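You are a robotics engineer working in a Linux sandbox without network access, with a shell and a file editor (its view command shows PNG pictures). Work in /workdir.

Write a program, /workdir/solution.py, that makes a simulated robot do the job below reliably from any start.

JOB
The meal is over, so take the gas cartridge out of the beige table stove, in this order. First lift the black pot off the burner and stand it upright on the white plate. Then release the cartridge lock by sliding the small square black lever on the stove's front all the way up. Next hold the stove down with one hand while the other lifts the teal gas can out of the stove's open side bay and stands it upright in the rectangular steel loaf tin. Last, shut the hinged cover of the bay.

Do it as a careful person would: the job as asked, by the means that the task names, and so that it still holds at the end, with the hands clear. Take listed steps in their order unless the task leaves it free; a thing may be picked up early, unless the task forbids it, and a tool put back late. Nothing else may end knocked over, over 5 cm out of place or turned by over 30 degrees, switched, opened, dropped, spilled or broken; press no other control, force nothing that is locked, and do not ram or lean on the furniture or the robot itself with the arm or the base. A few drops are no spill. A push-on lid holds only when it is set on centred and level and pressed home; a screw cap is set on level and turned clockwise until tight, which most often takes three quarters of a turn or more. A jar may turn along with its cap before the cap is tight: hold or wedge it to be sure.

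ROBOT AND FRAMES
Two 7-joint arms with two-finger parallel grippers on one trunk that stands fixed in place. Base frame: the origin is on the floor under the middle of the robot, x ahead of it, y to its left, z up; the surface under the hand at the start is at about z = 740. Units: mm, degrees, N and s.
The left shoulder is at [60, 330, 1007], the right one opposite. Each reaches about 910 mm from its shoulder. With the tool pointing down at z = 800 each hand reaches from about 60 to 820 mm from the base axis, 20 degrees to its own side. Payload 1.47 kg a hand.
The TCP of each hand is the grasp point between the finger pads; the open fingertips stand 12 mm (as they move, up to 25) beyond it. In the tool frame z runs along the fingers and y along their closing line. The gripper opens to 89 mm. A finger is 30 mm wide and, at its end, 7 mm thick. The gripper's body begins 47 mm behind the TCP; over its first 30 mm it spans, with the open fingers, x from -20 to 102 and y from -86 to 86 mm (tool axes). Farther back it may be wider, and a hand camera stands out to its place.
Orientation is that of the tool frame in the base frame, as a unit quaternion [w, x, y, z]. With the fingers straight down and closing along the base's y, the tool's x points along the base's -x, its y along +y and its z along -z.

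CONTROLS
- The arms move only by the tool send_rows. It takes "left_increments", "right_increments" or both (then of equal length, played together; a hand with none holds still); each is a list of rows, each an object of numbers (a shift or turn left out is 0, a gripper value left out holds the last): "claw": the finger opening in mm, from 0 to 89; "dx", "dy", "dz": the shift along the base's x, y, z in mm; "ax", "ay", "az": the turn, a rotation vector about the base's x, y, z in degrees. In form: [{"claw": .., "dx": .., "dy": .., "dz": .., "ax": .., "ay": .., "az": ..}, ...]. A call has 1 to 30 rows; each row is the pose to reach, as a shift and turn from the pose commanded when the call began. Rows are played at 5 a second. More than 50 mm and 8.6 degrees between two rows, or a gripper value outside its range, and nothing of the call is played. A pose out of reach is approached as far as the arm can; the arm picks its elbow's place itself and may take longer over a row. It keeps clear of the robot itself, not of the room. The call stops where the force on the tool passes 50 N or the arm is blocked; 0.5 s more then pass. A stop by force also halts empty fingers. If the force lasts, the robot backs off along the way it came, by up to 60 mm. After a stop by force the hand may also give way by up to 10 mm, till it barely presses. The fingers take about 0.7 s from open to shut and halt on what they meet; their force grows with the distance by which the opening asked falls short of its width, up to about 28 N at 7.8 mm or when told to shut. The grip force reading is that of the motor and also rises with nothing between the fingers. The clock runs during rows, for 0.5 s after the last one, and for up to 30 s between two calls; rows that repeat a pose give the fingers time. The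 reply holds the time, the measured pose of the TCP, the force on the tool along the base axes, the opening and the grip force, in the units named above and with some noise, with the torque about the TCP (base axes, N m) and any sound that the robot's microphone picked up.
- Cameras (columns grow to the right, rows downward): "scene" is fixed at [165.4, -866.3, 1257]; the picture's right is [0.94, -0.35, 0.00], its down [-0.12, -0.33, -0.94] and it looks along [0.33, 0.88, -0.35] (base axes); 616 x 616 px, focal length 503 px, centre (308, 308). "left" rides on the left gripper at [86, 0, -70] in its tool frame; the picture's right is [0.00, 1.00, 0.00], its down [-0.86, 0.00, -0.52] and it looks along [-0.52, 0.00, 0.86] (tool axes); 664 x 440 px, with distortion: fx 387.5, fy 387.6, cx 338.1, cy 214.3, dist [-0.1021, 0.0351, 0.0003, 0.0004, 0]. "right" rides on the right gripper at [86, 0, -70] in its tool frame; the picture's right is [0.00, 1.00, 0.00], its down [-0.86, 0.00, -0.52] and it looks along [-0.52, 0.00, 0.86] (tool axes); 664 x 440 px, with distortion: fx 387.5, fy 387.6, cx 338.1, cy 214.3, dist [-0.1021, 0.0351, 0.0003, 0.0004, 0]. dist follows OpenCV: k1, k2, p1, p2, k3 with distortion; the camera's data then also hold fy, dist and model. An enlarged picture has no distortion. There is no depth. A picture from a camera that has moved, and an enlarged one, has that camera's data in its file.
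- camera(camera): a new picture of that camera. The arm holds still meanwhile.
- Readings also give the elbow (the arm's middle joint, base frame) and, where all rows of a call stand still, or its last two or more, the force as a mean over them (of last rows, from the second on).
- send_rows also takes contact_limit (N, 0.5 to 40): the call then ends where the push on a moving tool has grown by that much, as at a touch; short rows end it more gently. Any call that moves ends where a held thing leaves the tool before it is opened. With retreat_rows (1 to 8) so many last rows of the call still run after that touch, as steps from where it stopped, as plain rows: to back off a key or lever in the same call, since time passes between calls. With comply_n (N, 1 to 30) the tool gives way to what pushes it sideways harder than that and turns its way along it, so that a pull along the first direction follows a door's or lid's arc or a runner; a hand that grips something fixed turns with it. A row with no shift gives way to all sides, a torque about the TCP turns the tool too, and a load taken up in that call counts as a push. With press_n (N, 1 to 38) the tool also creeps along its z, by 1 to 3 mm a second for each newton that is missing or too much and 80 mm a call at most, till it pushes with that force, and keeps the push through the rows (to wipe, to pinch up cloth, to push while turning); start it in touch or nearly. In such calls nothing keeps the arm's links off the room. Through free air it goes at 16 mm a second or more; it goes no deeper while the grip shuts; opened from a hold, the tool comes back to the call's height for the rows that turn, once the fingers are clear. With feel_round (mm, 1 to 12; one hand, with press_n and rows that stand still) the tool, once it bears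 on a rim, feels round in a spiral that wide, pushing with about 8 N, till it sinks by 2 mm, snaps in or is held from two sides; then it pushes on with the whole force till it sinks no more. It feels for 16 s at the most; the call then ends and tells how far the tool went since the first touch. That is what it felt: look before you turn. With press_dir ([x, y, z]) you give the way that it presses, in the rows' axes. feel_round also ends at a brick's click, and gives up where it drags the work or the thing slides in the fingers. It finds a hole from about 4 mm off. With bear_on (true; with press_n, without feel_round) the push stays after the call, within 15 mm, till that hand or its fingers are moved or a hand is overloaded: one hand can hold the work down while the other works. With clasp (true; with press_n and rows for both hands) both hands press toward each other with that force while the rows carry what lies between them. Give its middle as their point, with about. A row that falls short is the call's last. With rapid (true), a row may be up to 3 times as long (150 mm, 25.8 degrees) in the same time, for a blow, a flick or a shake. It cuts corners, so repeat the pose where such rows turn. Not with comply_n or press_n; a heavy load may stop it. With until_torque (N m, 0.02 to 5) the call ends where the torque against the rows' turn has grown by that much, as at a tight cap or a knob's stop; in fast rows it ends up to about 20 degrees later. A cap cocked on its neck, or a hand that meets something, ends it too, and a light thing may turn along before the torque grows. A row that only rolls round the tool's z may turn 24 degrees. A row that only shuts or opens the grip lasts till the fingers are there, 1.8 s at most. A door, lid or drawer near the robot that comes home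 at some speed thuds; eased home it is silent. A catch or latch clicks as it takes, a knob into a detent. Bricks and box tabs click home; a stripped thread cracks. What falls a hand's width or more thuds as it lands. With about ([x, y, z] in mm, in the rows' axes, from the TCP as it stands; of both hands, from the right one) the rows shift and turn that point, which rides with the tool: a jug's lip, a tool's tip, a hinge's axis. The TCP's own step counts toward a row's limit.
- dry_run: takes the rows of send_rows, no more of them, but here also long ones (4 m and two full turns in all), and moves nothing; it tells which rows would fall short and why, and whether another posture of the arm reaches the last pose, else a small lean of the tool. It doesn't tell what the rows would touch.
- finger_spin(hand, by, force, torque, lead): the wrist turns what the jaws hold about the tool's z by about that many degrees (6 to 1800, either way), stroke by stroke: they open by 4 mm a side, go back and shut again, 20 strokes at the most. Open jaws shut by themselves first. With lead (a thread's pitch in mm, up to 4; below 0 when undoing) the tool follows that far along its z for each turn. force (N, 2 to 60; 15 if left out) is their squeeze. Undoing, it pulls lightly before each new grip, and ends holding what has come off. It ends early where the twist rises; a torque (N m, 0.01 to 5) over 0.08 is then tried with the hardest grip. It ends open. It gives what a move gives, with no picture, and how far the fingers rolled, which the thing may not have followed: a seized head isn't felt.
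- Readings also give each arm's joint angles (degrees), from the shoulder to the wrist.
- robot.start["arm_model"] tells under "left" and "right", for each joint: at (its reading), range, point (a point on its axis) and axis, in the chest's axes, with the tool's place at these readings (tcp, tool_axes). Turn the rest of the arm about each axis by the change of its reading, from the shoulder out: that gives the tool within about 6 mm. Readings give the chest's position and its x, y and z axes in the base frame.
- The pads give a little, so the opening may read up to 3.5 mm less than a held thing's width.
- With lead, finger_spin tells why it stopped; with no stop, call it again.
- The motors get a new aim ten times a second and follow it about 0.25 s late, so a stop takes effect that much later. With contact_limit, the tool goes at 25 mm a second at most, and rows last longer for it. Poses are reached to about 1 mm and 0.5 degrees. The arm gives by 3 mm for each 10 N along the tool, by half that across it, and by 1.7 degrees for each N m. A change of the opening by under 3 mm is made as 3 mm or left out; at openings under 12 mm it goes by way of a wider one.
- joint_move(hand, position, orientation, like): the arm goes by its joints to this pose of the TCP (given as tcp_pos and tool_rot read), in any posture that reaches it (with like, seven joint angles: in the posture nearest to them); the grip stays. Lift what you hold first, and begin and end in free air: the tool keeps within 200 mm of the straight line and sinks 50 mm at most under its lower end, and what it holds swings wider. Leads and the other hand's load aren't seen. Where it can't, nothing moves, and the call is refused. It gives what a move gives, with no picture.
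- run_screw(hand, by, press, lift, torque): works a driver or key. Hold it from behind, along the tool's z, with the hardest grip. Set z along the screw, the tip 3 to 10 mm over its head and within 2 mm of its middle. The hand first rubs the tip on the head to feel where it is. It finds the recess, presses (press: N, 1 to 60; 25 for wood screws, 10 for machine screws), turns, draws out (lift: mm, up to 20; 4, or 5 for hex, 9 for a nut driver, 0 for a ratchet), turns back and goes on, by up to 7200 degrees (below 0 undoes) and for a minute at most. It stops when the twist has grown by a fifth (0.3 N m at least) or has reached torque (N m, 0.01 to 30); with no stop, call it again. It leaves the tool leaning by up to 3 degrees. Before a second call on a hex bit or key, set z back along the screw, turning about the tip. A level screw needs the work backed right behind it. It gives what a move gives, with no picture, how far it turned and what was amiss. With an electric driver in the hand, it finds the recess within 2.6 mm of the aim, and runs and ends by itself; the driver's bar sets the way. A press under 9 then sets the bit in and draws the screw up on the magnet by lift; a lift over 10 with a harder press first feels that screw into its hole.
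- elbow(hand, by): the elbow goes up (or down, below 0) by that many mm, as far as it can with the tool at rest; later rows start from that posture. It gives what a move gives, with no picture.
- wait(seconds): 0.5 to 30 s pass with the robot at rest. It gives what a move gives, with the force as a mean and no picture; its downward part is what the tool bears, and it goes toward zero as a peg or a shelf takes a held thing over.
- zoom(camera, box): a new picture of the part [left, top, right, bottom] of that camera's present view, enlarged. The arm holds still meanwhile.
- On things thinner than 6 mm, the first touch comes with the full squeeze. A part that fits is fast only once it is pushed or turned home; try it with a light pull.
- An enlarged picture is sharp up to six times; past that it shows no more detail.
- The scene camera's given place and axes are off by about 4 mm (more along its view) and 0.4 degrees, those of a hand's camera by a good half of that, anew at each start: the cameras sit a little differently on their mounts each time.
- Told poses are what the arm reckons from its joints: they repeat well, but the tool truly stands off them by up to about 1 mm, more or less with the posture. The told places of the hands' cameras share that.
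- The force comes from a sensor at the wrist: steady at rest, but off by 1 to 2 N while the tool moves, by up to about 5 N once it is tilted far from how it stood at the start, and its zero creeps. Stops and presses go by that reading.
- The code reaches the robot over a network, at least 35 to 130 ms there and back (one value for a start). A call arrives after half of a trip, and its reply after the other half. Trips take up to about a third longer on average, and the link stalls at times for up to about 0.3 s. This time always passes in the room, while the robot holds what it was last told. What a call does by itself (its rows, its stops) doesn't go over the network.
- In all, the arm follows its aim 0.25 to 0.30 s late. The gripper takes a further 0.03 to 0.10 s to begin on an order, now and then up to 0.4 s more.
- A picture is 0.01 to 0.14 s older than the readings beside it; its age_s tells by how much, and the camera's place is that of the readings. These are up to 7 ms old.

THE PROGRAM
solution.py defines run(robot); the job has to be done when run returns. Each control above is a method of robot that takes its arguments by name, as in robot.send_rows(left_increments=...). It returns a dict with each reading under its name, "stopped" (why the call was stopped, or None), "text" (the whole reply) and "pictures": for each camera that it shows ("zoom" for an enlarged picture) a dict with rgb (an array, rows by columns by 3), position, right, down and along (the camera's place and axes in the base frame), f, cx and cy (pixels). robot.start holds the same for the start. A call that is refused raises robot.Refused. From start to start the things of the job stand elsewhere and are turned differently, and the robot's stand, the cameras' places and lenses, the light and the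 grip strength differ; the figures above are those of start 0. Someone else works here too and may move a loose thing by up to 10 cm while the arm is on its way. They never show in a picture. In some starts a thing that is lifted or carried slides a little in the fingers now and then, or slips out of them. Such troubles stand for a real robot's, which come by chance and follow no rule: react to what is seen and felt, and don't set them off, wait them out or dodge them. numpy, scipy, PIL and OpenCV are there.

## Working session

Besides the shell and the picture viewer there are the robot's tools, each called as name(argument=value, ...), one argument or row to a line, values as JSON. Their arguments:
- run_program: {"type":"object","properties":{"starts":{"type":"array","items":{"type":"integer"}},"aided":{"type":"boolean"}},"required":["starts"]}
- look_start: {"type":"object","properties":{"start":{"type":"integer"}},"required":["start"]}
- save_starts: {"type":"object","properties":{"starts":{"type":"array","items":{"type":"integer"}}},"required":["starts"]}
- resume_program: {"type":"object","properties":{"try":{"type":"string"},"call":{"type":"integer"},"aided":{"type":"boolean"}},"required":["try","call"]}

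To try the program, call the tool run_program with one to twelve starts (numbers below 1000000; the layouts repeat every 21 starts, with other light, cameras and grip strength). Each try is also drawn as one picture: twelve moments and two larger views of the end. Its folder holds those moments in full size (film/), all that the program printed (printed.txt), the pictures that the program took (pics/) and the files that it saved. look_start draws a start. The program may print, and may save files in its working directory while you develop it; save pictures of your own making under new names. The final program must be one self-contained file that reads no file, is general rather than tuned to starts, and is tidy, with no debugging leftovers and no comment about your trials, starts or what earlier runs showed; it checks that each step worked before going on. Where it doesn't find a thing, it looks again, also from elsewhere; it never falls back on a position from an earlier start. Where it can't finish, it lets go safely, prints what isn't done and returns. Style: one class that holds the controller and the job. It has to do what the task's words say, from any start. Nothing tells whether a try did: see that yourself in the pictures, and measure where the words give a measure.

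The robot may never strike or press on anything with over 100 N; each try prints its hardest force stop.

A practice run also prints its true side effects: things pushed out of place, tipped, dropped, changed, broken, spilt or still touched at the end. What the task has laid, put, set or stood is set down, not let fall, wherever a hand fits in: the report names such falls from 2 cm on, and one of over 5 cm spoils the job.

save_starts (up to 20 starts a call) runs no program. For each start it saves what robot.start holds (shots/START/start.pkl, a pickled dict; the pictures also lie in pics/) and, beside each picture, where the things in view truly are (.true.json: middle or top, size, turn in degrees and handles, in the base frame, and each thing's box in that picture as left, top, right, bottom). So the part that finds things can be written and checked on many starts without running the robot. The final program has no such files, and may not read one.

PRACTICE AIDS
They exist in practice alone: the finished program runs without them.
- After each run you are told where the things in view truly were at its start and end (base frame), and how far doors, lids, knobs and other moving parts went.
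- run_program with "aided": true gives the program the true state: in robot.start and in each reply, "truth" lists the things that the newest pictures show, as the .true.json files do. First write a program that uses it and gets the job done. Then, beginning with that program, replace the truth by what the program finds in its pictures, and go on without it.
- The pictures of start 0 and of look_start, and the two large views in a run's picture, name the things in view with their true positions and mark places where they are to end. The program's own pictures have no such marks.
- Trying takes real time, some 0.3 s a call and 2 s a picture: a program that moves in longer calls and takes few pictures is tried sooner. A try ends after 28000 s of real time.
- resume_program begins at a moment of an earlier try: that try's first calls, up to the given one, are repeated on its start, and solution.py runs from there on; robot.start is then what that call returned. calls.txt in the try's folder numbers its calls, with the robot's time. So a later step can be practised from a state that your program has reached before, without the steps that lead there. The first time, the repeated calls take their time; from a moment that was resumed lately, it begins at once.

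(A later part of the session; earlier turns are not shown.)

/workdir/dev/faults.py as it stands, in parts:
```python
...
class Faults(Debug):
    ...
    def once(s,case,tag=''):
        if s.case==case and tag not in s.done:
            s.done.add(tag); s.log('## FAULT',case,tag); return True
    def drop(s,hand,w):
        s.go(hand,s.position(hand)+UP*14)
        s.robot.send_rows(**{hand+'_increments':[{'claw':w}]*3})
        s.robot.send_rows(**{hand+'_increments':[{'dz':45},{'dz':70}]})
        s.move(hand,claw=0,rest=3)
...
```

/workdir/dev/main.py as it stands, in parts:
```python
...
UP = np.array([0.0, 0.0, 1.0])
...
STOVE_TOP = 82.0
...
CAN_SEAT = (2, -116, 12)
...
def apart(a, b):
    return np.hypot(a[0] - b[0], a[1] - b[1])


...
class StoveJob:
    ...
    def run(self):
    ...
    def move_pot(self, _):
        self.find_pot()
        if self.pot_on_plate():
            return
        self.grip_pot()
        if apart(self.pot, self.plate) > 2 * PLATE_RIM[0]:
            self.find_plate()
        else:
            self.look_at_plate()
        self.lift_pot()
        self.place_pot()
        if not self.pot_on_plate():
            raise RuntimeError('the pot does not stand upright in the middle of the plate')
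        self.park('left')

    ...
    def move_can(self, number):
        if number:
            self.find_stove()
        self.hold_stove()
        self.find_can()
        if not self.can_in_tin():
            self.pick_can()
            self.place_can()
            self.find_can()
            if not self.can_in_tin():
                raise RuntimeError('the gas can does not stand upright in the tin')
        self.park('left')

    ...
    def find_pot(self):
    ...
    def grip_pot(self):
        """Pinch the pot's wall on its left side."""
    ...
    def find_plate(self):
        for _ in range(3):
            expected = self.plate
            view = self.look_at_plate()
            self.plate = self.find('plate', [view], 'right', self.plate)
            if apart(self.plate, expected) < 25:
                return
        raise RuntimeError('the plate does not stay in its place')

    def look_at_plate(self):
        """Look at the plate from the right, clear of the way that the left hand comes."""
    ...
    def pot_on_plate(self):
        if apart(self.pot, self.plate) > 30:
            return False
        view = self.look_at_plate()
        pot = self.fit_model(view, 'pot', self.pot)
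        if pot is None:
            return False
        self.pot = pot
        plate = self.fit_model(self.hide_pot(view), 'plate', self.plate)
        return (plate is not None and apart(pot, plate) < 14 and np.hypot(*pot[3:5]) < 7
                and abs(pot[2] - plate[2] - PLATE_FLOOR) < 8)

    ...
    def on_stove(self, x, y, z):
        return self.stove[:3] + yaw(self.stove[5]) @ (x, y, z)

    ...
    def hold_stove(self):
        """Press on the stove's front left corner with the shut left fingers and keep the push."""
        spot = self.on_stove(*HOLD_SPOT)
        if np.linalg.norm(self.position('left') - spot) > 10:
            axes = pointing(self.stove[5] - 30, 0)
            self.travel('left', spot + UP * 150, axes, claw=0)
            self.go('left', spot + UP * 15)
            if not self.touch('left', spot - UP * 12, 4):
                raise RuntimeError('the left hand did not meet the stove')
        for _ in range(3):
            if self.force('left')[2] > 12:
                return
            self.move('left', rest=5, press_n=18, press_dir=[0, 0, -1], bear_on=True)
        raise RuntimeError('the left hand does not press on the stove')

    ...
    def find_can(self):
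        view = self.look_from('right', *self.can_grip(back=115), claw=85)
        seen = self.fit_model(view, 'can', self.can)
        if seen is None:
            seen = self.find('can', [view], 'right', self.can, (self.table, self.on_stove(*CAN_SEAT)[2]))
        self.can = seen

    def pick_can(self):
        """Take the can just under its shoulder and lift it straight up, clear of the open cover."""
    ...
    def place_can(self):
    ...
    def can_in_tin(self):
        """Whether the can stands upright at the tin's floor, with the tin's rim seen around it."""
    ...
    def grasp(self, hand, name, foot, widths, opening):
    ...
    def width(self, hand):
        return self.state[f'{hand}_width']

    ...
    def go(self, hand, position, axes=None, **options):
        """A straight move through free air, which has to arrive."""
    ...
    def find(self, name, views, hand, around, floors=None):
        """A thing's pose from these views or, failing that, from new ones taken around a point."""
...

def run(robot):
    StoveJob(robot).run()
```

```bash
cd /workdir; python3 - <<'E'
p='dev/main.py'; s=open(p).read()
def rep(old,new):
    global s
    assert s.count(old)==1,old
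    s=s.replace(old,new)
rep("""        self.find_pot()
        if self.pot_on_plate():
            return
        self.grip_pot()
""","""        self.find_pot()
        self.grip_pot()
""")
rep("""        if not self.can_in_tin():
            self.pick_can()
            self.place_can()
            self.find_can()
            if not self.can_in_tin():
                raise RuntimeError('the gas can does not stand upright in the tin')
""","""        self.pick_can()
        self.place_can()
        self.find_can()
        if not self.can_in_tin():
            raise RuntimeError('the gas can does not stand upright in the tin')
""")
rep("""        if apart(self.pot, self.plate) > 30:
            return False
        view = self.look_at_plate()
""","""        view = self.look_at_plate()
""")
rep("self.go('left', spot + UP * 15)","self.go('left', spot + UP * 35)")
rep("""            seen = self.find('can', [view], 'right', self.can, (self.table, self.on_stove(*CAN_SEAT)[2]))
""","""            floors = self.table + np.array([0, CAN_SEAT[2], STOVE_TOP])
            seen = self.find('can', [view], 'right', self.can, tuple(floors))
""")
open(p,'w').write(s)
f=open('dev/faults.py').read()
a=f.index("    def drop(s,hand,w):"); b=f.index("\n\ndef run(robot)")
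f=f[:a]+'''    def grasp(s,hand,*a,**k):
        super().grasp(hand,*a,**k); s.count=-1
    def call(s,control,**k):
        for hand,plan in (('left',POT),('right',CAN)):
            key=hand+'_increments'
            if key in k and hand in s.loads and s.case in plan:
                s.count+=1; idx,frac=plan[s.case]
                if s.count==idx and s.once(s.case,hand):
                    rows=k[key]; n=max(1,int(round(len(rows)*frac))); rows=[dict(r) for r in rows[:n]]
                    w=s.width(hand)+(25 if hand=='left' else 8)
                    if frac>=1: rows+=[dict(rows[-1]),dict(rows[-1],claw=w)]
                    else: rows[-1]['claw']=w
                    rows+=[dict(rows[-1])]*3
                    s.robot.send_rows(**{key:rows}); s.robot.wait(seconds=1)
                    return super().call('send_rows',**{key:[{'claw':0}]*4})
        return super().call(control,**k)
    def grasp0(s): pass
POT={100:(1,.3),101:(1,.55),102:(1,.4),103:(1,1),104:(1,.7),107:(1,.5)}
CAN={100:(1,.5),101:(1,1),102:(3,.3),103:(3,.6),104:(3,1),105:(4,.3),106:(4,.7),107:(4,1),108:(5,1),109:(3,.45),110:(3,.8),111:(4,.85)}
'''+f[b:]
f=f.replace("        super().grasp(hand,*a,**k); s.count=-1","        s.count=-1; super().grasp(hand,*a,**k)")
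open('dev/faults.py','w').write(f)
E
cat dev/main.py dev/dbg.py dev/faults.py > solution.py; python3 -c "import ast;ast.parse(open('solution.py').read())"
```

```text
(no output)
```

run_program(
  starts=[100,101,102,103,104,105,106,107,108,109,110,111],
  aided=true,
)

```text
start 100: the program ran to its end; ended at 178 s after 136 calls; force stops 0; side effects: stone pot tipped; stone pot was dropped, not set down; earthenware pot was let fall 11 cm into its place; picture: runs/016_start100/film.png
truly, at the start (base frame, mm): earthenware pot middle [431.0, 52.0, 887.0], turned 86.0 degrees; lunch plate middle [872.0, 153.0, 751.0], turned 89.0 degrees; gas can lock lever middle [283.0, -30.0, 774.0], slid to 25.0 (shut 0.0, open 25.0); table gas stove middle [428.0, 7.0, 794.0], turned -94.0 degrees; butane can middle [421.0, -109.0, 844.0], turned 86.0 degrees; steel loaf tin middle [755.0, -92.0, 770.0], turned 152.0 degrees; gas can cover middle [417.0, -171.0, 870.0], turned to 110.0 degrees (shut 0.0, open 110.0); gas can claw middle [364.0, -92.0, 818.0], slid to 50.0 (shut 0.0, open 50.0); rice bowl middle [380.0, 300.0, 768.0], turned 90.0 degrees; table gas stove knob knob middle [279.0, -97.0, 783.0], turned to 0.0 degrees (shut 0.0, open 150.0); spoon middle [399.0, 400.0, 743.0], turned 8.0 degrees; chilli middle [409.0, -361.0, 752.0], turned 102.0 degrees; chilli middle [440.0, -363.0, 752.0], turned 98.0 degrees; bamboo basket middle [455.0, -370.0, 758.0], turned 90.0 degrees; chopstick middle [400.0, 440.0, 741.0], turned 8.0 degrees; chilli middle [470.0, -365.0, 752.0], turned 94.0 degrees
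truly, at the end (base frame, mm): earthenware pot middle [628.0, 100.0, 807.0], turned 89.0 degrees; lunch plate middle [872.0, 153.0, 751.0], turned 89.0 degrees; gas can lock lever middle [283.0, -30.0, 774.0], slid to 25.0 (shut 0.0, open 25.0); table gas stove middle [428.0, 7.0, 794.0], turned -94.0 degrees; butane can middle [421.0, -109.0, 844.0], turned 86.0 degrees; steel loaf tin middle [755.0, -92.0, 770.0], turned 152.0 degrees; gas can cover middle [417.0, -170.0, 870.0], turned to 110.0 degrees (shut 0.0, open 110.0); rice bowl middle [380.0, 300.0, 768.0], turned 90.0 degrees; gas can claw middle [364.0, -92.0, 818.0], slid to 50.0 (shut 0.0, open 50.0); chilli middle [409.0, -361.0, 752.0], turned 102.0 degrees; chilli middle [440.0, -363.0, 752.0], turned 98.0 degrees; bamboo basket middle [455.0, -370.0, 758.0], turned 90.0 degrees; chilli middle [470.0, -365.0, 752.0], turned 94.0 degrees; chilli middle [500.0, -366.0, 752.0], turned 90.0 degrees; spoon middle [399.0, 400.0, 743.0], turned 8.0 degrees; chopstick middle [400.0, 440.0, 741.0], turned 8.0 degrees
truly, parts that move: gas can lock lever slides from 0 (shut) to 25 (open) mm: 25 at the start, 25 to 25 on the way, 25 at the end; gas can cover turns from 0 (shut) to 110 (open) degrees: 110 at the start, 110 to 110 on the way, 110 at the end; gas can claw slides from 0 (shut) to 50 (open) mm: 50 at the start, 50 to 50 on the way, 50 at the end; table gas stove knob knob turns from 0 (shut) to 150 (open) degrees: 0 at the start, 0 to 0 on the way, 0 at the end; gas regulator pin slides from 0 (shut) to 2 (open) mm: 0 at the start, 0 to 0 on the way, -0 at the end
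FAILED move_pot 0 the pot slipped out of the fingers
FAILED move_pot 1 the fingers did not close on the pot
FAILED move_pot 2 the pot was not found
FAILED move_pot 3 the pot was not found
FAILED move_pot 4 the pot was not found
Stopped because the pot was not found. Not done: stand the pot on the plate; slide the lock lever up; stand the gas can in the tin; shut the cover.

start 101: the program ran to its end; ended at 345 s after 246 calls; force stops 1, the hardest at 50 N; side effects: gas can was dropped, not set down; picture: runs/016_start101/film.png
truly, at the start (base frame, mm): earthenware pot middle [450.0, 145.0, 887.0], turned 90.0 degrees; lunch plate middle [764.0, 109.0, 751.0], turned -11.0 degrees; gas can lock lever middle [308.0, 53.0, 774.0], slid to 25.0 (shut 0.0, open 25.0); table gas stove middle [450.0, 100.0, 794.0], turned -90.0 degrees; butane can middle [452.0, -17.0, 844.0], turned 90.0 degrees; steel loaf tin middle [818.0, -141.0, 770.0], turned -128.0 degrees; gas can cover middle [453.0, -78.0, 870.0], turned to 110.0 degrees (shut 0.0, open 110.0); rice bowl middle [430.0, 350.0, 768.0], turned 90.0 degrees; gas can claw middle [394.0, -4.0, 818.0], slid to 50.0 (shut 0.0, open 50.0); table gas stove knob knob middle [309.0, -15.0, 783.0], turned to 0.0 degrees (shut 0.0, open 150.0); spoon middle [449.0, 450.0, 743.0], turned 8.0 degrees; chopstick middle [450.0, 490.0, 741.0], turned 8.0 degrees; chilli middle [459.0, -311.0, 752.0], turned 102.0 degrees; chopstick middle [450.0, 506.0, 741.0], turned 8.0 degrees; chilli middle [490.0, -313.0, 752.0], turned 98.0 degrees; bamboo basket middle [505.0, -320.0, 758.0], turned 90.0 degrees
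truly, at the end (base frame, mm): earthenware pot middle [784.0, 88.0, 787.0], turned 103.0 degrees; lunch plate middle [785.0, 91.0, 751.0], turned -16.0 degrees; gas can lock lever middle [308.0, 52.0, 799.0], slid to 0.3 (shut 0.0, open 25.0); table gas stove middle [449.0, 100.0, 794.0], turned -90.0 degrees; butane can middle [452.0, -16.0, 844.0], turned 89.0 degrees; steel loaf tin middle [818.0, -141.0, 770.0], turned -128.0 degrees; gas can cover middle [453.0, -78.0, 870.0], turned to 110.0 degrees (shut 0.0, open 110.0); rice bowl middle [430.0, 350.0, 768.0], turned 90.0 degrees; chilli middle [459.0, -311.0, 752.0], turned 102.0 degrees; chilli middle [490.0, -313.0, 752.0], turned 98.0 degrees; bamboo basket middle [505.0, -320.0, 758.0], turned 90.0 degrees; chilli middle [520.0, -315.0, 752.0], turned 94.0 degrees; gas can claw middle [393.0, 46.0, 818.0], slid to 0.5 (shut 0.0, open 50.0); chilli middle [550.0, -316.0, 752.0], turned 90.0 degrees; spoon middle [449.0, 450.0, 743.0], turned 8.0 degrees; chopstick middle [450.0, 490.0, 741.0], turned 8.0 degrees
truly, parts that move: gas can lock lever slides from 0 (shut) to 25 (open) mm: 25 at the start, 0 to 25 on the way, 0.3 at the end; gas can cover turns from 0 (shut) to 110 (open) degrees: 110 at the start, 110 to 110 on the way, 110 at the end; gas can claw slides from 0 (shut) to 50 (open) mm: 50 at the start, -0 to 50 on the way, 0.5 at the end; table gas stove knob knob turns from 0 (shut) to 150 (open) degrees: 0 at the start, 0 to 0 on the way, 0 at the end; gas regulator pin slides from 0 (shut) to 2 (open) mm: 0 at the start, 0 to 0 on the way, 0 at the end
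FAILED move_pot 0 the pot slipped out of the fingers
FAILED move_can 0 the can slipped out of the fingers
FAILED move_can 1 the gas can is not in front of the hand
FAILED move_can 2 the gas can is not in front of the hand
FAILED move_can 3 the can was not found
FAILED move_can 4 the can was not found
Stopped because the can was not found. Not done: stand the gas can in the tin; shut the cover.

start 102: the program ran to its end; ended at 342 s after 243 calls; force stops 0; side effects: gas can was dropped, not set down; picture: runs/016_start102/film.png
truly, at the start (base frame, mm): earthenware pot middle [500.0, 95.0, 887.0], turned 90.0 degrees; lunch plate middle [751.0, 123.0, 751.0], turned 84.0 degrees; gas can lock lever middle [358.0, 3.0, 774.0], slid to 25.0 (shut 0.0, open 25.0); table gas stove middle [500.0, 50.0, 794.0], turned -90.0 degrees; butane can middle [502.0, -67.0, 844.0], turned 90.0 degrees; steel loaf tin middle [783.0, -146.0, 770.0], turned 148.0 degrees; gas can cover middle [503.0, -128.0, 870.0], turned to 110.0 degrees (shut 0.0, open 110.0); gas can claw middle [444.0, -54.0, 818.0], slid to 50.0 (shut 0.0, open 50.0); table gas stove knob knob middle [359.0, -65.0, 783.0], turned to 0.0 degrees (shut 0.0, open 150.0); rice bowl middle [480.0, 300.0, 768.0], turned 90.0 degrees
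truly, at the end (base frame, mm): earthenware pot middle [781.0, 128.0, 787.0], turned 115.0 degrees; lunch plate middle [780.0, 129.0, 751.0], turned 102.0 degrees; gas can lock lever middle [362.0, -6.0, 799.0], slid to 0.3 (shut 0.0, open 25.0); table gas stove middle [506.0, 31.0, 794.0], turned -94.0 degrees; butane can middle [566.0, -88.0, 844.0], turned 108.0 degrees; steel loaf tin middle [783.0, -146.0, 770.0], turned 148.0 degrees; gas can cover middle [496.0, -147.0, 870.0], turned to 110.0 degrees (shut 0.0, open 110.0); rice bowl middle [480.0, 300.0, 768.0], turned 90.0 degrees; chilli middle [509.0, -361.0, 752.0], turned 102.0 degrees; chilli middle [540.0, -363.0, 752.0], turned 98.0 degrees; gas regulator pin middle [394.0, -77.0, 784.0], slid to 0.0 (shut 0.0, open 2.0); bamboo basket middle [555.0, -370.0, 758.0], turned 90.0 degrees; table gas stove knob knob middle [357.0, -73.0, 783.0], turned to 0.0 degrees (shut 0.0, open 150.0); chopstick middle [500.0, 440.0, 741.0], turned 8.0 degrees; chilli middle [570.0, -365.0, 752.0], turned 94.0 degrees; spoon middle [499.0, 400.0, 743.0], turned 8.0 degrees
truly, parts that move: gas can lock lever slides from 0 (shut) to 25 (open) mm: 25 at the start, 0 to 25 on the way, 0.3 at the end; gas can cover turns from 0 (shut) to 110 (open) degrees: 110 at the start, 110 to 110 on the way, 110 at the end; gas can claw slides from 0 (shut) to 50 (open) mm: 50 at the start, 0 to 50 on the way, 0 at the end; table gas stove knob knob turns from 0 (shut) to 150 (open) degrees: 0 at the start, 0 to 0 on the way, 0 at the end; gas regulator pin slides from 0 (shut) to 2 (open) mm: 0 at the start, 0 to 0 on the way, 0 at the end
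FAILED move_pot 0 the pot slipped out of the fingers
FAILED move_can 0 the can slipped out of the fingers
FAILED move_can 1 the gas can is not in front of the hand
FAILED move_can 2 the gas can is not in front of the hand
FAILED move_can 3 the gas can is not in front of the hand
FAILED move_can 4 the right hand cannot reach its goal
Stopped because the right hand cannot reach its goal. Not done: stand the gas can in the tin; shut the cover.

start 103: the program ran to its end; ended at 228 s after 153 calls; force stops 0; side effects: stone pot was dropped, not set down; earthenware pot was let fall 9 cm into its place; picture: runs/016_start103/film.png
truly, at the start (base frame, mm): earthenware pot middle [446.0, 77.0, 887.0], turned 88.0 degrees; lunch plate middle [720.0, 86.0, 751.0], turned 111.0 degrees; gas can lock lever middle [301.0, -10.0, 774.0], slid to 25.0 (shut 0.0, open 25.0); table gas stove middle [444.0, 32.0, 794.0], turned -92.0 degrees; butane can middle [441.0, -84.0, 844.0], turned 88.0 degrees; steel loaf tin middle [757.0, -151.0, 770.0], turned 23.0 degrees; gas can cover middle [440.0, -146.0, 870.0], turned to 110.0 degrees (shut 0.0, open 110.0); gas can claw middle [384.0, -69.0, 818.0], slid to 50.0 (shut 0.0, open 50.0); gas regulator pin middle [335.0, -80.0, 784.0], slid to 0.0 (shut 0.0, open 2.0); table gas stove knob knob middle [299.0, -77.0, 783.0], turned to 0.0 degrees (shut 0.0, open 150.0); chilli middle [459.0, -360.0, 752.0], turned 102.0 degrees; chilli middle [490.0, -362.0, 752.0], turned 98.0 degrees; bamboo basket middle [505.0, -370.0, 758.0], turned 90.0 degrees; chilli middle [520.0, -364.0, 752.0], turned 94.0 degrees; chilli middle [550.0, -366.0, 752.0], turned 90.0 degrees; rice bowl middle [430.0,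 300.0, 768.0], turned 90.0 degrees
truly, at the end (base frame, mm): earthenware pot middle [715.0, 84.0, 787.0], turned 102.0 degrees; lunch plate middle [716.0, 86.0, 751.0], turned 112.0 degrees; gas can lock lever middle [301.0, -10.0, 799.0], slid to 0.1 (shut 0.0, open 25.0); table gas stove middle [444.0, 32.0, 794.0], turned -92.0 degrees; butane can middle [757.0, -151.0, 836.0], turned 122.0 degrees; steel loaf tin middle [757.0, -151.0, 770.0], turned 23.0 degrees; gas can cover middle [442.0, -83.0, 824.0], turned to -0.0 degrees (shut 0.0, open 110.0); rice bowl middle [430.0, 300.0, 768.0], turned 90.0 degrees; chilli middle [459.0, -360.0, 752.0], turned 102.0 degrees; chilli middle [490.0, -362.0, 752.0], turned 98.0 degrees; bamboo basket middle [505.0, -370.0, 758.0], turned 90.0 degrees; chilli middle [520.0, -364.0, 752.0], turned 94.0 degrees; spoon middle [449.0, 400.0, 743.0], turned 8.0 degrees; chilli middle [550.0, -366.0, 752.0], turned 90.0 degrees; chopstick middle [450.0, 440.0, 741.0], turned 8.0 degrees; chopstick middle [450.0, 456.0, 741.0], turned 8.0 degrees
truly, parts that move: gas can lock lever slides from 0 (shut) to 25 (open) mm: 25 at the start, -0 to 25 on the way, 0.1 at the end; gas can cover turns from 0 (shut) to 110 (open) degrees: 110 at the start, -0 to 110 on the way, -0 at the end; gas can claw slides from 0 (shut) to 50 (open) mm: 50 at the start, -0 to 50 on the way, 0 at the end; gas regulator pin slides from 0 (shut) to 2 (open) mm: 0 at the start, 0 to 0 on the way, 0 at the end; table gas stove knob knob turns from 0 (shut) to 150 (open) degrees: 0 at the start, 0 to 0 on the way, 0 at the end
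FAILED move_pot 0 the pot slipped out of the fingers
The pot is on the plate, the gas can is in the tin and the cover is shut.

start 104: the program ran to its end; ended at 378 s after 268 calls; force stops 0; side effects: gas can tipped; gas can was dropped, not set down; picture: runs/016_start104/film.png
truly, at the start (base frame, mm): earthenware pot middle [410.0, 24.0, 887.0], turned 93.0 degrees; lunch plate middle [810.0, -11.0, 751.0], turned 178.0 degrees; gas can lock lever middle [275.0, -77.0, 774.0], slid to 25.0 (shut 0.0, open 25.0); table gas stove middle [413.0, -21.0, 794.0], turned -87.0 degrees; butane can middle [422.0, -137.0, 844.0], turned 93.0 degrees; steel loaf tin middle [838.0, -234.0, 770.0], turned -156.0 degrees; gas can cover middle [426.0, -198.0, 870.0], turned to 110.0 degrees (shut 0.0, open 110.0); gas can claw middle [363.0, -128.0, 818.0], slid to 50.0 (shut 0.0, open 50.0); gas regulator pin middle [316.0, -143.0, 784.0], slid to 0.0 (shut 0.0, open 2.0); table gas stove knob knob middle [279.0, -144.0, 783.0], turned to 0.0 degrees (shut 0.0, open 150.0); rice bowl middle [380.0, 250.0, 768.0], turned 90.0 degrees; chilli middle [409.0, -410.0, 752.0], turned 102.0 degrees; chilli middle [440.0, -412.0, 752.0], turned 98.0 degrees; bamboo basket middle [455.0, -420.0, 758.0], turned 90.0 degrees; chilli middle [470.0, -414.0, 752.0], turned 94.0 degrees; chilli middle [500.0, -416.0, 752.0], turned 90.0 degrees
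truly, at the end (base frame, mm): earthenware pot middle [855.0, -15.0, 787.0], turned 135.0 degrees; lunch plate middle [856.0, -13.0, 751.0], turned -171.0 degrees; gas can lock lever middle [275.0, -77.0, 799.0], slid to 0.3 (shut 0.0, open 25.0); table gas stove middle [413.0, -21.0, 794.0], turned -87.0 degrees; butane can middle [751.0, -200.0, 800.0], turned 124.0 degrees; steel loaf tin middle [873.0, -218.0, 770.0], turned -179.0 degrees; gas can cover middle [427.0, -198.0, 870.0], turned to 110.0 degrees (shut 0.0, open 110.0); rice bowl middle [380.0, 250.0, 768.0], turned 90.0 degrees; gas regulator pin middle [316.0, -143.0, 784.0], slid to 0.0 (shut 0.0, open 2.0); spoon middle [399.0, 350.0, 743.0], turned 8.0 degrees; chilli middle [409.0, -410.0, 752.0], turned 102.0 degrees; chopstick middle [400.0, 390.0, 741.0], turned 8.0 degrees; chilli middle [440.0, -412.0, 752.0], turned 98.0 degrees; table gas stove knob knob middle [279.0, -144.0, 783.0], turned to 0.0 degrees (shut 0.0, open 150.0); bamboo basket middle [455.0, -420.0, 758.0], turned 90.0 degrees; chopstick middle [400.0, 406.0, 741.0], turned 8.0 degrees
truly, parts that move: gas can lock lever slides from 0 (shut) to 25 (open) mm: 25 at the start, 0 to 25 on the way, 0.3 at the end; gas can cover turns from 0 (shut) to 110 (open) degrees: 110 at the start, 110 to 110 on the way, 110 at the end; gas can claw slides from 0 (shut) to 50 (open) mm: 50 at the start, 0 to 50 on the way, 0 at the end; gas regulator pin slides from 0 (shut) to 2 (open) mm: 0 at the start, 0 to 0.1 on the way, 0 at the end; table gas stove knob knob turns from 0 (shut) to 150 (open) degrees: 0 at the start, 0 to 0 on the way, 0 at the end
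FAILED move_pot 0 the pot slipped out of the fingers
FAILED move_can 0 the can slipped out of the fingers
FAILED move_can 1 the gas can is not in front of the hand
FAILED move_can 2 the can was not found
FAILED move_can 3 the can was not found
FAILED move_can 4 the can was not found
Stopped because the can was not found. Not done: stand the gas can in the tin; shut the cover.

start 105: the program ran to its end; ended at 332 s after 248 calls; force stops 2, the hardest at 50 N; side effects: gas can tipped; red chilli was pushed out of place; gas can was dropped, not set down; picture: runs/016_start105/film.png
truly, at the start (base frame, mm): earthenware pot middle [450.0, 95.0, 887.0], turned 90.0 degrees; lunch plate middle [817.0, -47.0, 751.0], turned 83.0 degrees; gas can lock lever middle [308.0, 3.0, 774.0], slid to 25.0 (shut 0.0, open 25.0); table gas stove middle [450.0, 50.0, 794.0], turned -90.0 degrees; butane can middle [452.0, -66.0, 844.0], turned 90.0 degrees; steel loaf tin middle [768.0, -244.0, 770.0], turned 2.0 degrees; gas can cover middle [453.0, -128.0, 870.0], turned to 110.0 degrees (shut 0.0, open 110.0); gas can claw middle [394.0, -54.0, 818.0], slid to 50.0 (shut 0.0, open 50.0); rice bowl middle [430.0, 300.0, 768.0], turned 90.0 degrees; chilli middle [459.0, -360.0, 752.0], turned 102.0 degrees; table gas stove knob knob middle [309.0, -65.0, 783.0], turned to 0.0 degrees (shut 0.0, open 150.0); chilli middle [490.0, -362.0, 752.0], turned 98.0 degrees; bamboo basket middle [505.0, -370.0, 758.0], turned 90.0 degrees; chilli middle [520.0, -364.0, 752.0], turned 94.0 degrees; chilli middle [550.0, -366.0, 752.0], turned 90.0 degrees
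truly, at the end (base frame, mm): earthenware pot middle [818.0, -48.0, 787.0], turned 103.0 degrees; lunch plate middle [818.0, -46.0, 751.0], turned 83.0 degrees; gas can lock lever middle [309.0, 2.0, 799.0], slid to 0.3 (shut 0.0, open 25.0); table gas stove middle [450.0, 50.0, 794.0], turned -90.0 degrees; butane can middle [614.0, -112.0, 772.0], turned -20.0 degrees; steel loaf tin middle [768.0, -244.0, 770.0], turned 2.0 degrees; gas can cover middle [453.0, -128.0, 870.0], turned to 110.0 degrees (shut 0.0, open 110.0); rice bowl middle [430.0, 300.0, 768.0], turned 90.0 degrees; chilli middle [515.0, -316.0, 754.0], turned 103.0 degrees; bamboo basket middle [515.0, -353.0, 758.0], turned 84.0 degrees; chilli middle [534.0, -314.0, 752.0], turned 100.0 degrees; spoon middle [449.0, 400.0, 743.0], turned 8.0 degrees; chilli middle [556.0, -331.0, 752.0], turned 91.0 degrees; chopstick middle [450.0, 440.0, 741.0], turned 8.0 degrees; chopstick middle [450.0, 456.0, 741.0], turned 8.0 degrees; chilli middle [576.0, -337.0, 752.0], turned 92.0 degrees
truly, parts that move: gas can lock lever slides from 0 (shut) to 25 (open) mm: 25 at the start, 0 to 25 on the way, 0.3 at the end; gas can cover turns from 0 (shut) to 110 (open) degrees: 110 at the start, 110 to 110 on the way, 110 at the end; gas can claw slides from 0 (shut) to 50 (open) mm: 50 at the start, 0 to 50 on the way, 0.6 at the end; table gas stove knob knob turns from 0 (shut) to 150 (open) degrees: 0 at the start, 0 to 0 on the way, 0 at the end; gas regulator pin slides from 0 (shut) to 2 (open) mm: 0 at the start, 0 to 0 on the way, -0 at the end
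FAILED move_can 0 the can slipped out of the fingers
FAILED move_can 1 the can was not found
FAILED move_can 2 the can was not found
FAILED move_can 3 the can was not found
FAILED move_can 4 the can was not found
Stopped because the can was not found. Not done: stand the gas can in the tin; shut the cover.

start 106: the program ran to its end; ended at 347 s after 250 calls; force stops 0; side effects: gas can tipped; gas can was dropped, not set down; picture: runs/016_start106/film.png
truly, at the start (base frame, mm): earthenware pot middle [400.0, 145.0, 887.0], turned 90.0 degrees; lunch plate middle [764.0, 134.0, 751.0], turned 166.0 degrees; gas can lock lever middle [258.0, 53.0, 774.0], slid to 25.0 (shut 0.0, open 25.0); table gas stove middle [400.0, 100.0, 794.0], turned -90.0 degrees; butane can middle [402.0, -16.0, 844.0], turned 90.0 degrees; steel loaf tin middle [764.0, -155.0, 770.0], turned -79.0 degrees; gas can cover middle [403.0, -78.0, 870.0], turned to 110.0 degrees (shut 0.0, open 110.0); gas can claw middle [344.0, -4.0, 818.0], slid to 50.0 (shut 0.0, open 50.0); bamboo basket middle [455.0, -320.0, 758.0], turned 90.0 degrees; chilli middle [409.0, -310.0, 752.0], turned 102.0 degrees; chilli middle [440.0, -312.0, 752.0], turned 98.0 degrees; chilli middle [470.0, -314.0, 752.0], turned 94.0 degrees; chilli middle [500.0, -316.0, 752.0], turned 90.0 degrees; table gas stove knob knob middle [259.0, -15.0, 783.0], turned to 0.0 degrees (shut 0.0, open 150.0); rice bowl middle [380.0, 350.0, 768.0], turned 90.0 degrees
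truly, at the end (base frame, mm): earthenware pot middle [762.0, 132.0, 787.0], turned 114.0 degrees; lunch plate middle [763.0, 134.0, 751.0], turned 166.0 degrees; gas can lock lever middle [259.0, 52.0, 799.0], slid to 0.3 (shut 0.0, open 25.0); table gas stove middle [400.0, 100.0, 794.0], turned -90.0 degrees; butane can middle [588.0, -95.0, 770.0], turned 11.0 degrees; steel loaf tin middle [765.0, -155.0, 770.0], turned -79.0 degrees; gas can cover middle [403.0, -78.0, 870.0], turned to 110.0 degrees (shut 0.0, open 110.0); rice bowl middle [380.0, 350.0, 768.0], turned 90.0 degrees; chilli middle [409.0, -310.0, 752.0], turned 102.0 degrees; chilli middle [440.0, -312.0, 752.0], turned 98.0 degrees; bamboo basket middle [455.0, -320.0, 758.0], turned 90.0 degrees; chilli middle [470.0, -314.0, 752.0], turned 94.0 degrees; chilli middle [500.0, -316.0, 752.0], turned 90.0 degrees; gas can claw middle [344.0, 45.0, 818.0], slid to 0.7 (shut 0.0, open 50.0); spoon middle [399.0, 450.0, 743.0], turned 8.0 degrees; chopstick middle [400.0, 490.0, 741.0], turned 8.0 degrees
truly, parts that move: gas can lock lever slides from 0 (shut) to 25 (open) mm: 25 at the start, -0 to 25 on the way, 0.3 at the end; gas can cover turns from 0 (shut) to 110 (open) degrees: 110 at the start, 110 to 110 on the way, 110 at the end; gas can claw slides from 0 (shut) to 50 (open) mm: 50 at the start, 0 to 50 on the way, 0.7 at the end; table gas stove knob knob turns from 0 (shut) to 150 (open) degrees: 0 at the start, 0 to 0 on the way, 0 at the end; gas regulator pin slides from 0 (shut) to 2 (open) mm: 0 at the start, 0 to 0.1 on the way, 0 at the end
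FAILED move_can 0 the can slipped out of the fingers
FAILED move_can 1 the gas can is not in front of the hand
FAILED move_can 2 the can was not found
FAILED move_can 3 the can was not found
FAILED move_can 4 the can was not found
Stopped because the can was not found. Not done: stand the gas can in the tin; shut the cover.

start 107: the program ran to its end; ended at 282 s after 196 calls; force stops 1, the hardest at 50 N; side effects: gas can tipped; ice tray was pushed out of place; gas can was dropped, not set down; picture: runs/016_start107/film.png
truly, at the start (base frame, mm): earthenware pot middle [377.0, 62.0, 887.0], turned 98.0 degrees; lunch plate middle [865.0, 219.0, 751.0], turned 51.0 degrees; gas can lock lever middle [249.0, -49.0, 774.0], slid to 25.0 (shut 0.0, open 25.0); table gas stove middle [383.0, 17.0, 794.0], turned -82.0 degrees; butane can middle [400.0, -98.0, 844.0], turned 98.0 degrees; steel loaf tin middle [645.0, 48.0, 770.0], turned -93.0 degrees; gas can cover middle [409.0, -159.0, 870.0], turned to 110.0 degrees (shut 0.0, open 110.0); gas can claw middle [341.0, -93.0, 818.0], slid to 50.0 (shut 0.0, open 50.0); gas regulator pin middle [295.0, -112.0, 784.0], slid to 0.0 (shut 0.0, open 2.0); table gas stove knob knob middle [258.0, -116.0, 783.0], turned to 0.0 degrees (shut 0.0, open 150.0); chilli middle [409.0, -311.0, 752.0], turned 102.0 degrees; chilli middle [440.0, -313.0, 752.0], turned 98.0 degrees; bamboo basket middle [455.0, -320.0, 758.0], turned 90.0 degrees; chilli middle [470.0, -315.0, 752.0], turned 94.0 degrees; chilli middle [500.0, -316.0, 752.0], turned 90.0 degrees; rice bowl middle [380.0, 350.0, 768.0], turned 90.0 degrees
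truly, at the end (base frame, mm): earthenware pot middle [863.0, 217.0, 787.0], turned 86.0 degrees; lunch plate middle [864.0, 219.0, 751.0], turned 51.0 degrees; gas can lock lever middle [248.0, -50.0, 799.0], slid to 0.4 (shut 0.0, open 25.0); table gas stove middle [382.0, 16.0, 794.0], turned -82.0 degrees; butane can middle [707.0, -128.0, 803.0], turned -100.0 degrees; steel loaf tin middle [645.0, -33.0, 770.0], turned -55.0 degrees; gas can cover middle [409.0, -159.0, 870.0], turned to 110.0 degrees (shut 0.0, open 110.0); rice bowl middle [380.0, 350.0, 768.0], turned 90.0 degrees; chilli middle [409.0, -311.0, 752.0], turned 102.0 degrees; chilli middle [440.0, -313.0, 752.0], turned 98.0 degrees; bamboo basket middle [455.0, -320.0, 758.0], turned 90.0 degrees; chilli middle [470.0, -315.0, 752.0], turned 94.0 degrees; chilli middle [500.0, -316.0, 752.0], turned 90.0 degrees; gas can claw middle [334.0, -45.0, 818.0], slid to 0.9 (shut 0.0, open 50.0); table gas stove knob knob middle [258.0, -117.0, 783.0], turned to 0.0 degrees (shut 0.0, open 150.0); spoon middle [399.0, 450.0, 743.0], turned 8.0 degrees
truly, parts that move: gas can lock lever slides from 0 (shut) to 25 (open) mm: 25 at the start, 0.3 to 25 on the way, 0.4 at the end; gas can cover turns from 0 (shut) to 110 (open) degrees: 110 at the start, 110 to 110 on the way, 110 at the end; gas can claw slides from 0 (shut) to 50 (open) mm: 50 at the start, 0.6 to 50 on the way, 0.9 at the end; gas regulator pin slides from 0 (shut) to 2 (open) mm: 0 at the start, 0 to 0.1 on the way, 0 at the end; table gas stove knob knob turns from 0 (shut) to 150 (open) degrees: 0 at the start, 0 to 0 on the way, 0 at the end
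FAILED move_pot 0 the pot slipped out of the fingers
FAILED move_can 0 the can slipped out of the fingers
FAILED move_can 1 the right hand cannot reach its goal
FAILED move_can 2 the right hand cannot reach its goal
FAILED move_can 3 the right hand cannot reach its goal
FAILED move_can 4 the right hand cannot reach its goal
Stopped because the right hand cannot reach its goal. Not done: stand the gas can in the tin; shut the cover.

start 108: the program ran to its end; ended at 308 s after 209 calls; force stops 2, the hardest at 50 N; side effects: gas can tipped; gas can was dropped, not set down; picture: runs/016_start108/film.png
truly, at the start (base frame, mm): earthenware pot middle [432.0, 50.0, 887.0], turned 97.0 degrees; lunch plate middle [757.0, 133.0, 751.0], turned -69.0 degrees; gas can lock lever middle [302.0, -59.0, 774.0], slid to 25.0 (shut 0.0, open 25.0); table gas stove middle [437.0, 5.0, 794.0], turned -83.0 degrees; butane can middle [453.0, -110.0, 844.0], turned 97.0 degrees; steel loaf tin middle [835.0, -169.0, 770.0], turned -102.0 degrees; gas can cover middle [461.0, -171.0, 870.0], turned to 110.0 degrees (shut 0.0, open 110.0); gas can claw middle [394.0, -104.0, 818.0], slid to 50.0 (shut 0.0, open 50.0); table gas stove knob knob middle [310.0, -126.0, 783.0], turned to 0.0 degrees (shut 0.0, open 150.0); chilli middle [459.0, -310.0, 752.0], turned 102.0 degrees; chilli middle [490.0, -312.0, 752.0], turned 98.0 degrees; bamboo basket middle [505.0, -320.0, 758.0], turned 90.0 degrees; chilli middle [520.0, -314.0, 752.0], turned 94.0 degrees; chilli middle [550.0, -316.0, 752.0], turned 90.0 degrees
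truly, at the end (base frame, mm): earthenware pot middle [756.0, 132.0, 787.0], turned 115.0 degrees; lunch plate middle [756.0, 134.0, 751.0], turned -69.0 degrees; gas can lock lever middle [302.0, -59.0, 799.0], slid to 0.5 (shut 0.0, open 25.0); table gas stove middle [437.0, 5.0, 794.0], turned -83.0 degrees; butane can middle [811.0, -165.0, 809.0], turned 95.0 degrees; steel loaf tin middle [832.0, -169.0, 770.0], turned -102.0 degrees; gas can cover middle [461.0, -172.0, 870.0], turned to 110.0 degrees (shut 0.0, open 110.0); rice bowl middle [430.0, 350.0, 768.0], turned 90.0 degrees; chilli middle [459.0, -310.0, 752.0], turned 102.0 degrees; chilli middle [490.0, -312.0, 752.0], turned 98.0 degrees; gas regulator pin middle [348.0, -123.0, 784.0], slid to 0.0 (shut 0.0, open 2.0); bamboo basket middle [505.0, -320.0, 758.0], turned 90.0 degrees; gas can claw middle [388.0, -56.0, 818.0], slid to 1.0 (shut 0.0, open 50.0); chilli middle [520.0, -314.0, 752.0], turned 94.0 degrees; table gas stove knob knob middle [311.0, -126.0, 783.0], turned to 0.0 degrees (shut 0.0, open 150.0); chilli middle [550.0, -316.0, 752.0], turned 90.0 degrees
truly, parts that move: gas can lock lever slides from 0 (shut) to 25 (open) mm: 25 at the start, 0.2 to 25 on the way, 0.5 at the end; gas can cover turns from 0 (shut) to 110 (open) degrees: 110 at the start, 110 to 110 on the way, 110 at the end; gas can claw slides from 0 (shut) to 50 (open) mm: 50 at the start, 0.5 to 50 on the way, 1 at the end; table gas stove knob knob turns from 0 (shut) to 150 (open) degrees: 0 at the start, 0 to 0 on the way, 0 at the end; gas regulator pin slides from 0 (shut) to 2 (open) mm: 0 at the start, 0 to 0.1 on the way, 0 at the end
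FAILED move_can 0 the can slipped out of the fingers
FAILED move_can 1 the gas can is not in front of the hand
FAILED move_can 2 the gas can is not in front of the hand
FAILED move_can 3 the gas can is not in front of the hand
FAILED move_can 4 the gas can is not in front of the hand
Stopped because the gas can is not in front of the hand. Not done: stand the gas can in the tin; shut the cover.

start 109: the program ran to its end; ended at 329 s after 243 calls; force stops 0; side effects: none; picture: runs/016_start109/film.png
truly, at the start (base frame, mm): earthenware pot middle [402.0, 134.0, 887.0], turned 88.0 degrees; lunch plate middle [859.0, 222.0, 751.0], turned 148.0 degrees; gas can lock lever middle [258.0, 46.0, 774.0], slid to 25.0 (shut 0.0, open 25.0); table gas stove middle [401.0, 89.0, 794.0], turned -92.0 degrees; butane can middle [399.0, -27.0, 844.0], turned 88.0 degrees; steel loaf tin middle [770.0, -143.0, 770.0], turned 165.0 degrees; gas can cover middle [398.0, -89.0, 870.0], turned to 110.0 degrees (shut 0.0, open 110.0); gas can claw middle [342.0, -13.0, 818.0], slid to 50.0 (shut 0.0, open 50.0); chilli middle [459.0, -260.0, 752.0], turned 102.0 degrees; chilli middle [490.0, -262.0, 752.0], turned 98.0 degrees; bamboo basket middle [505.0, -270.0, 758.0], turned 90.0 degrees; chilli middle [520.0, -264.0, 752.0], turned 94.0 degrees; chilli middle [550.0, -266.0, 752.0], turned 90.0 degrees; table gas stove knob knob middle [256.0, -21.0, 783.0], turned to 0.0 degrees (shut 0.0, open 150.0); rice bowl middle [430.0, 400.0, 768.0], turned 90.0 degrees
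truly, at the end (base frame, mm): earthenware pot middle [857.0, 219.0, 787.0], turned 123.0 degrees; lunch plate middle [858.0, 222.0, 751.0], turned 149.0 degrees; gas can lock lever middle [258.0, 46.0, 799.0], slid to 0.3 (shut 0.0, open 25.0); table gas stove middle [401.0, 89.0, 794.0], turned -92.0 degrees; butane can middle [366.0, -54.0, 890.0], turned 79.0 degrees; steel loaf tin middle [770.0, -143.0, 770.0], turned 165.0 degrees; gas can cover middle [398.0, -89.0, 870.0], turned to 110.0 degrees (shut 0.0, open 110.0); rice bowl middle [430.0, 400.0, 768.0], turned 90.0 degrees; chilli middle [459.0, -260.0, 752.0], turned 102.0 degrees; chilli middle [490.0, -262.0, 752.0], turned 98.0 degrees; bamboo basket middle [505.0, -270.0, 758.0], turned 90.0 degrees; chilli middle [520.0, -264.0, 752.0], turned 94.0 degrees; chilli middle [550.0, -266.0, 752.0], turned 90.0 degrees; gas can claw middle [344.0, 36.0, 818.0], slid to 0.6 (shut 0.0, open 50.0); spoon middle [449.0, 500.0, 743.0], turned 8.0 degrees; gas regulator pin middle [293.0, -24.0, 784.0], slid to 0.0 (shut 0.0, open 2.0)
truly, parts that move: gas can lock lever slides from 0 (shut) to 25 (open) mm: 25 at the start, 0 to 25 on the way, 0.3 at the end; gas can cover turns from 0 (shut) to 110 (open) degrees: 110 at the start, 110 to 110 on the way, 110 at the end; gas can claw slides from 0 (shut) to 50 (open) mm: 50 at the start, 0 to 50 on the way, 0.6 at the end; table gas stove knob knob turns from 0 (shut) to 150 (open) degrees: 0 at the start, 0 to 0 on the way, 0 at the end; gas regulator pin slides from 0 (shut) to 2 (open) mm: 0 at the start, 0 to 0 on the way, 0 at the end
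FAILED move_can 0 the gas can does not go into the tin
FAILED move_can 1 the right hand cannot reach its goal
FAILED move_can 2 the right hand cannot reach its goal
FAILED move_can 3 the right hand cannot reach its goal
FAILED move_can 4 the right hand cannot reach its goal
Stopped because the right hand cannot reach its goal. Not done: stand the gas can in the tin; shut the cover.

start 110: the program ran to its end; ended at 290 s after 209 calls; force stops 0; side effects: gas can tipped; red chilli was pushed out of place; gas can was dropped, not set down; picture: runs/016_start110/film.png
truly, at the start (base frame, mm): earthenware pot middle [400.0, 45.0, 887.0], turned 90.0 degrees; lunch plate middle [796.0, 51.0, 751.0], turned 32.0 degrees; gas can lock lever middle [258.0, -47.0, 774.0], slid to 25.0 (shut 0.0, open 25.0); table gas stove middle [400.0, 0.0, 794.0], turned -90.0 degrees; butane can middle [402.0, -117.0, 844.0], turned 90.0 degrees; steel loaf tin middle [842.0, -254.0, 770.0], turned -24.0 degrees; gas can cover middle [403.0, -178.0, 870.0], turned to 110.0 degrees (shut 0.0, open 110.0); gas can claw middle [344.0, -104.0, 818.0], slid to 50.0 (shut 0.0, open 50.0); rice bowl middle [380.0, 250.0, 768.0], turned 90.0 degrees; table gas stove knob knob middle [259.0, -115.0, 783.0], turned to 0.0 degrees (shut 0.0, open 150.0); spoon middle [399.0, 350.0, 743.0], turned 8.0 degrees; chopstick middle [400.0, 390.0, 741.0], turned 8.0 degrees; chopstick middle [400.0, 406.0, 741.0], turned 8.0 degrees
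truly, at the end (base frame, mm): earthenware pot middle [795.0, 49.0, 787.0], turned 109.0 degrees; lunch plate middle [795.0, 51.0, 751.0], turned 32.0 degrees; gas can lock lever middle [258.0, -49.0, 799.0], slid to 0.3 (shut 0.0, open 25.0); table gas stove middle [400.0, -1.0, 794.0], turned -90.0 degrees; butane can middle [503.0, -439.0, 792.0], turned 147.0 degrees; steel loaf tin middle [842.0, -254.0, 770.0], turned -24.0 degrees; gas can cover middle [403.0, -179.0, 870.0], turned to 110.0 degrees (shut 0.0, open 110.0); rice bowl middle [380.0, 250.0, 768.0], turned 90.0 degrees; spoon middle [399.0, 350.0, 743.0], turned 8.0 degrees; chopstick middle [400.0, 390.0, 741.0], turned 8.0 degrees; chilli middle [416.0, -419.0, 752.0], turned 95.0 degrees; gas can claw middle [344.0, -55.0, 818.0], slid to 0.7 (shut 0.0, open 50.0); chilli middle [442.0, -419.0, 752.0], turned 83.0 degrees; chopstick middle [400.0, 406.0, 741.0], turned 8.0 degrees; chilli middle [464.0, -416.0, 752.0], turned 73.0 degrees; gas regulator pin middle [296.0, -118.0, 784.0], slid to 0.0 (shut 0.0, open 2.0)
truly, parts that move: gas can lock lever slides from 0 (shut) to 25 (open) mm: 25 at the start, 0.1 to 25 on the way, 0.3 at the end; gas can cover turns from 0 (shut) to 110 (open) degrees: 110 at the start, 110 to 110 on the way, 110 at the end; gas can claw slides from 0 (shut) to 50 (open) mm: 50 at the start, 0.2 to 50 on the way, 0.7 at the end; table gas stove knob knob turns from 0 (shut) to 150 (open) degrees: 0 at the start, 0 to 0 on the way, 0 at the end; gas regulator pin slides from 0 (shut) to 2 (open) mm: 0 at the start, 0 to 0.1 on the way, 0 at the end
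FAILED move_can 0 the can slipped out of the fingers
FAILED move_can 1 the gas can is not in front of the hand
FAILED move_can 2 the gas can is not in front of the hand
FAILED move_can 3 the gas can is not in front of the hand
FAILED move_can 4 the can was not found
Stopped because the can was not found. Not done: stand the gas can in the tin; shut the cover.

start 111: the program ran to its end; ended at 330 s after 249 calls; force stops 2, the hardest at 50 N; side effects: gas can tipped; gas can on the floor; gas can was dropped, not set down; picture: runs/016_start111/film.png
truly, at the start (base frame, mm): earthenware pot middle [400.0, 95.0, 887.0], turned 90.0 degrees; lunch plate middle [875.0, 164.0, 751.0], turned -8.0 degrees; gas can lock lever middle [258.0, 3.0, 774.0], slid to 25.0 (shut 0.0, open 25.0); table gas stove middle [400.0, 50.0, 794.0], turned -90.0 degrees; butane can middle [402.0, -66.0, 844.0], turned 90.0 degrees; steel loaf tin middle [762.0, -277.0, 770.0], turned 80.0 degrees; gas can cover middle [403.0, -128.0, 870.0], turned to 110.0 degrees (shut 0.0, open 110.0); gas can claw middle [344.0, -54.0, 818.0], slid to 50.0 (shut 0.0, open 50.0); rice bowl middle [380.0, 300.0, 768.0], turned 90.0 degrees; table gas stove knob knob middle [259.0, -65.0, 783.0], turned to 0.0 degrees (shut 0.0, open 150.0); spoon middle [399.0, 400.0, 743.0], turned 8.0 degrees; chilli middle [409.0, -360.0, 752.0], turned 102.0 degrees; chilli middle [440.0, -362.0, 752.0], turned 98.0 degrees; bamboo basket middle [455.0, -370.0, 758.0], turned 90.0 degrees; chopstick middle [400.0, 440.0, 741.0], turned 8.0 degrees; chilli middle [470.0, -364.0, 752.0], turned 94.0 degrees
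truly, at the end (base frame, mm): earthenware pot middle [873.0, 162.0, 787.0], turned 119.0 degrees; lunch plate middle [874.0, 164.0, 751.0], turned -8.0 degrees; gas can lock lever middle [259.0, 2.0, 799.0], slid to 0.3 (shut 0.0, open 25.0); table gas stove middle [400.0, 50.0, 794.0], turned -90.0 degrees; butane can middle [1199.0, -292.0, 30.0], turned -79.0 degrees; steel loaf tin middle [762.0, -278.0, 770.0], turned 80.0 degrees; gas can cover middle [403.0, -128.0, 870.0], turned to 110.0 degrees (shut 0.0, open 110.0); rice bowl middle [380.0, 300.0, 768.0], turned 90.0 degrees; chilli middle [409.0, -360.0, 752.0], turned 102.0 degrees; chilli middle [440.0, -362.0, 752.0], turned 98.0 degrees; bamboo basket middle [455.0, -370.0, 758.0], turned 90.0 degrees; chilli middle [470.0, -364.0, 752.0], turned 94.0 degrees; chilli middle [500.0, -366.0, 752.0], turned 90.0 degrees; spoon middle [399.0, 400.0, 743.0], turned 8.0 degrees; chopstick middle [400.0, 440.0, 741.0], turned 8.0 degrees; chopstick middle [400.0, 456.0, 741.0], turned 8.0 degrees
truly, parts that move: gas can lock lever slides from 0 (shut) to 25 (open) mm: 25 at the start, 0 to 25 on the way, 0.3 at the end; gas can cover turns from 0 (shut) to 110 (open) degrees: 110 at the start, 110 to 110 on the way, 110 at the end; gas can claw slides from 0 (shut) to 50 (open) mm: 50 at the start, 0 to 50 on the way, 0.6 at the end; table gas stove knob knob turns from 0 (shut) to 150 (open) degrees: 0 at the start, 0 to 0 on the way, 0 at the end; gas regulator pin slides from 0 (shut) to 2 (open) mm: 0 at the start, 0 to 0.1 on the way, 0 at the end
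FAILED move_can 0 the can slipped out of the fingers
FAILED move_can 1 the gas can is not in front of the hand
FAILED move_can 2 the can was not found
FAILED move_can 3 the can was not found
FAILED move_can 4 the can was not found
Stopped because the can was not found. Not done: stand the gas can in the tin; shut the cover.
```

```bash
cd /workdir; cp dev/main.py solution.py
```

```text
(no output)
```

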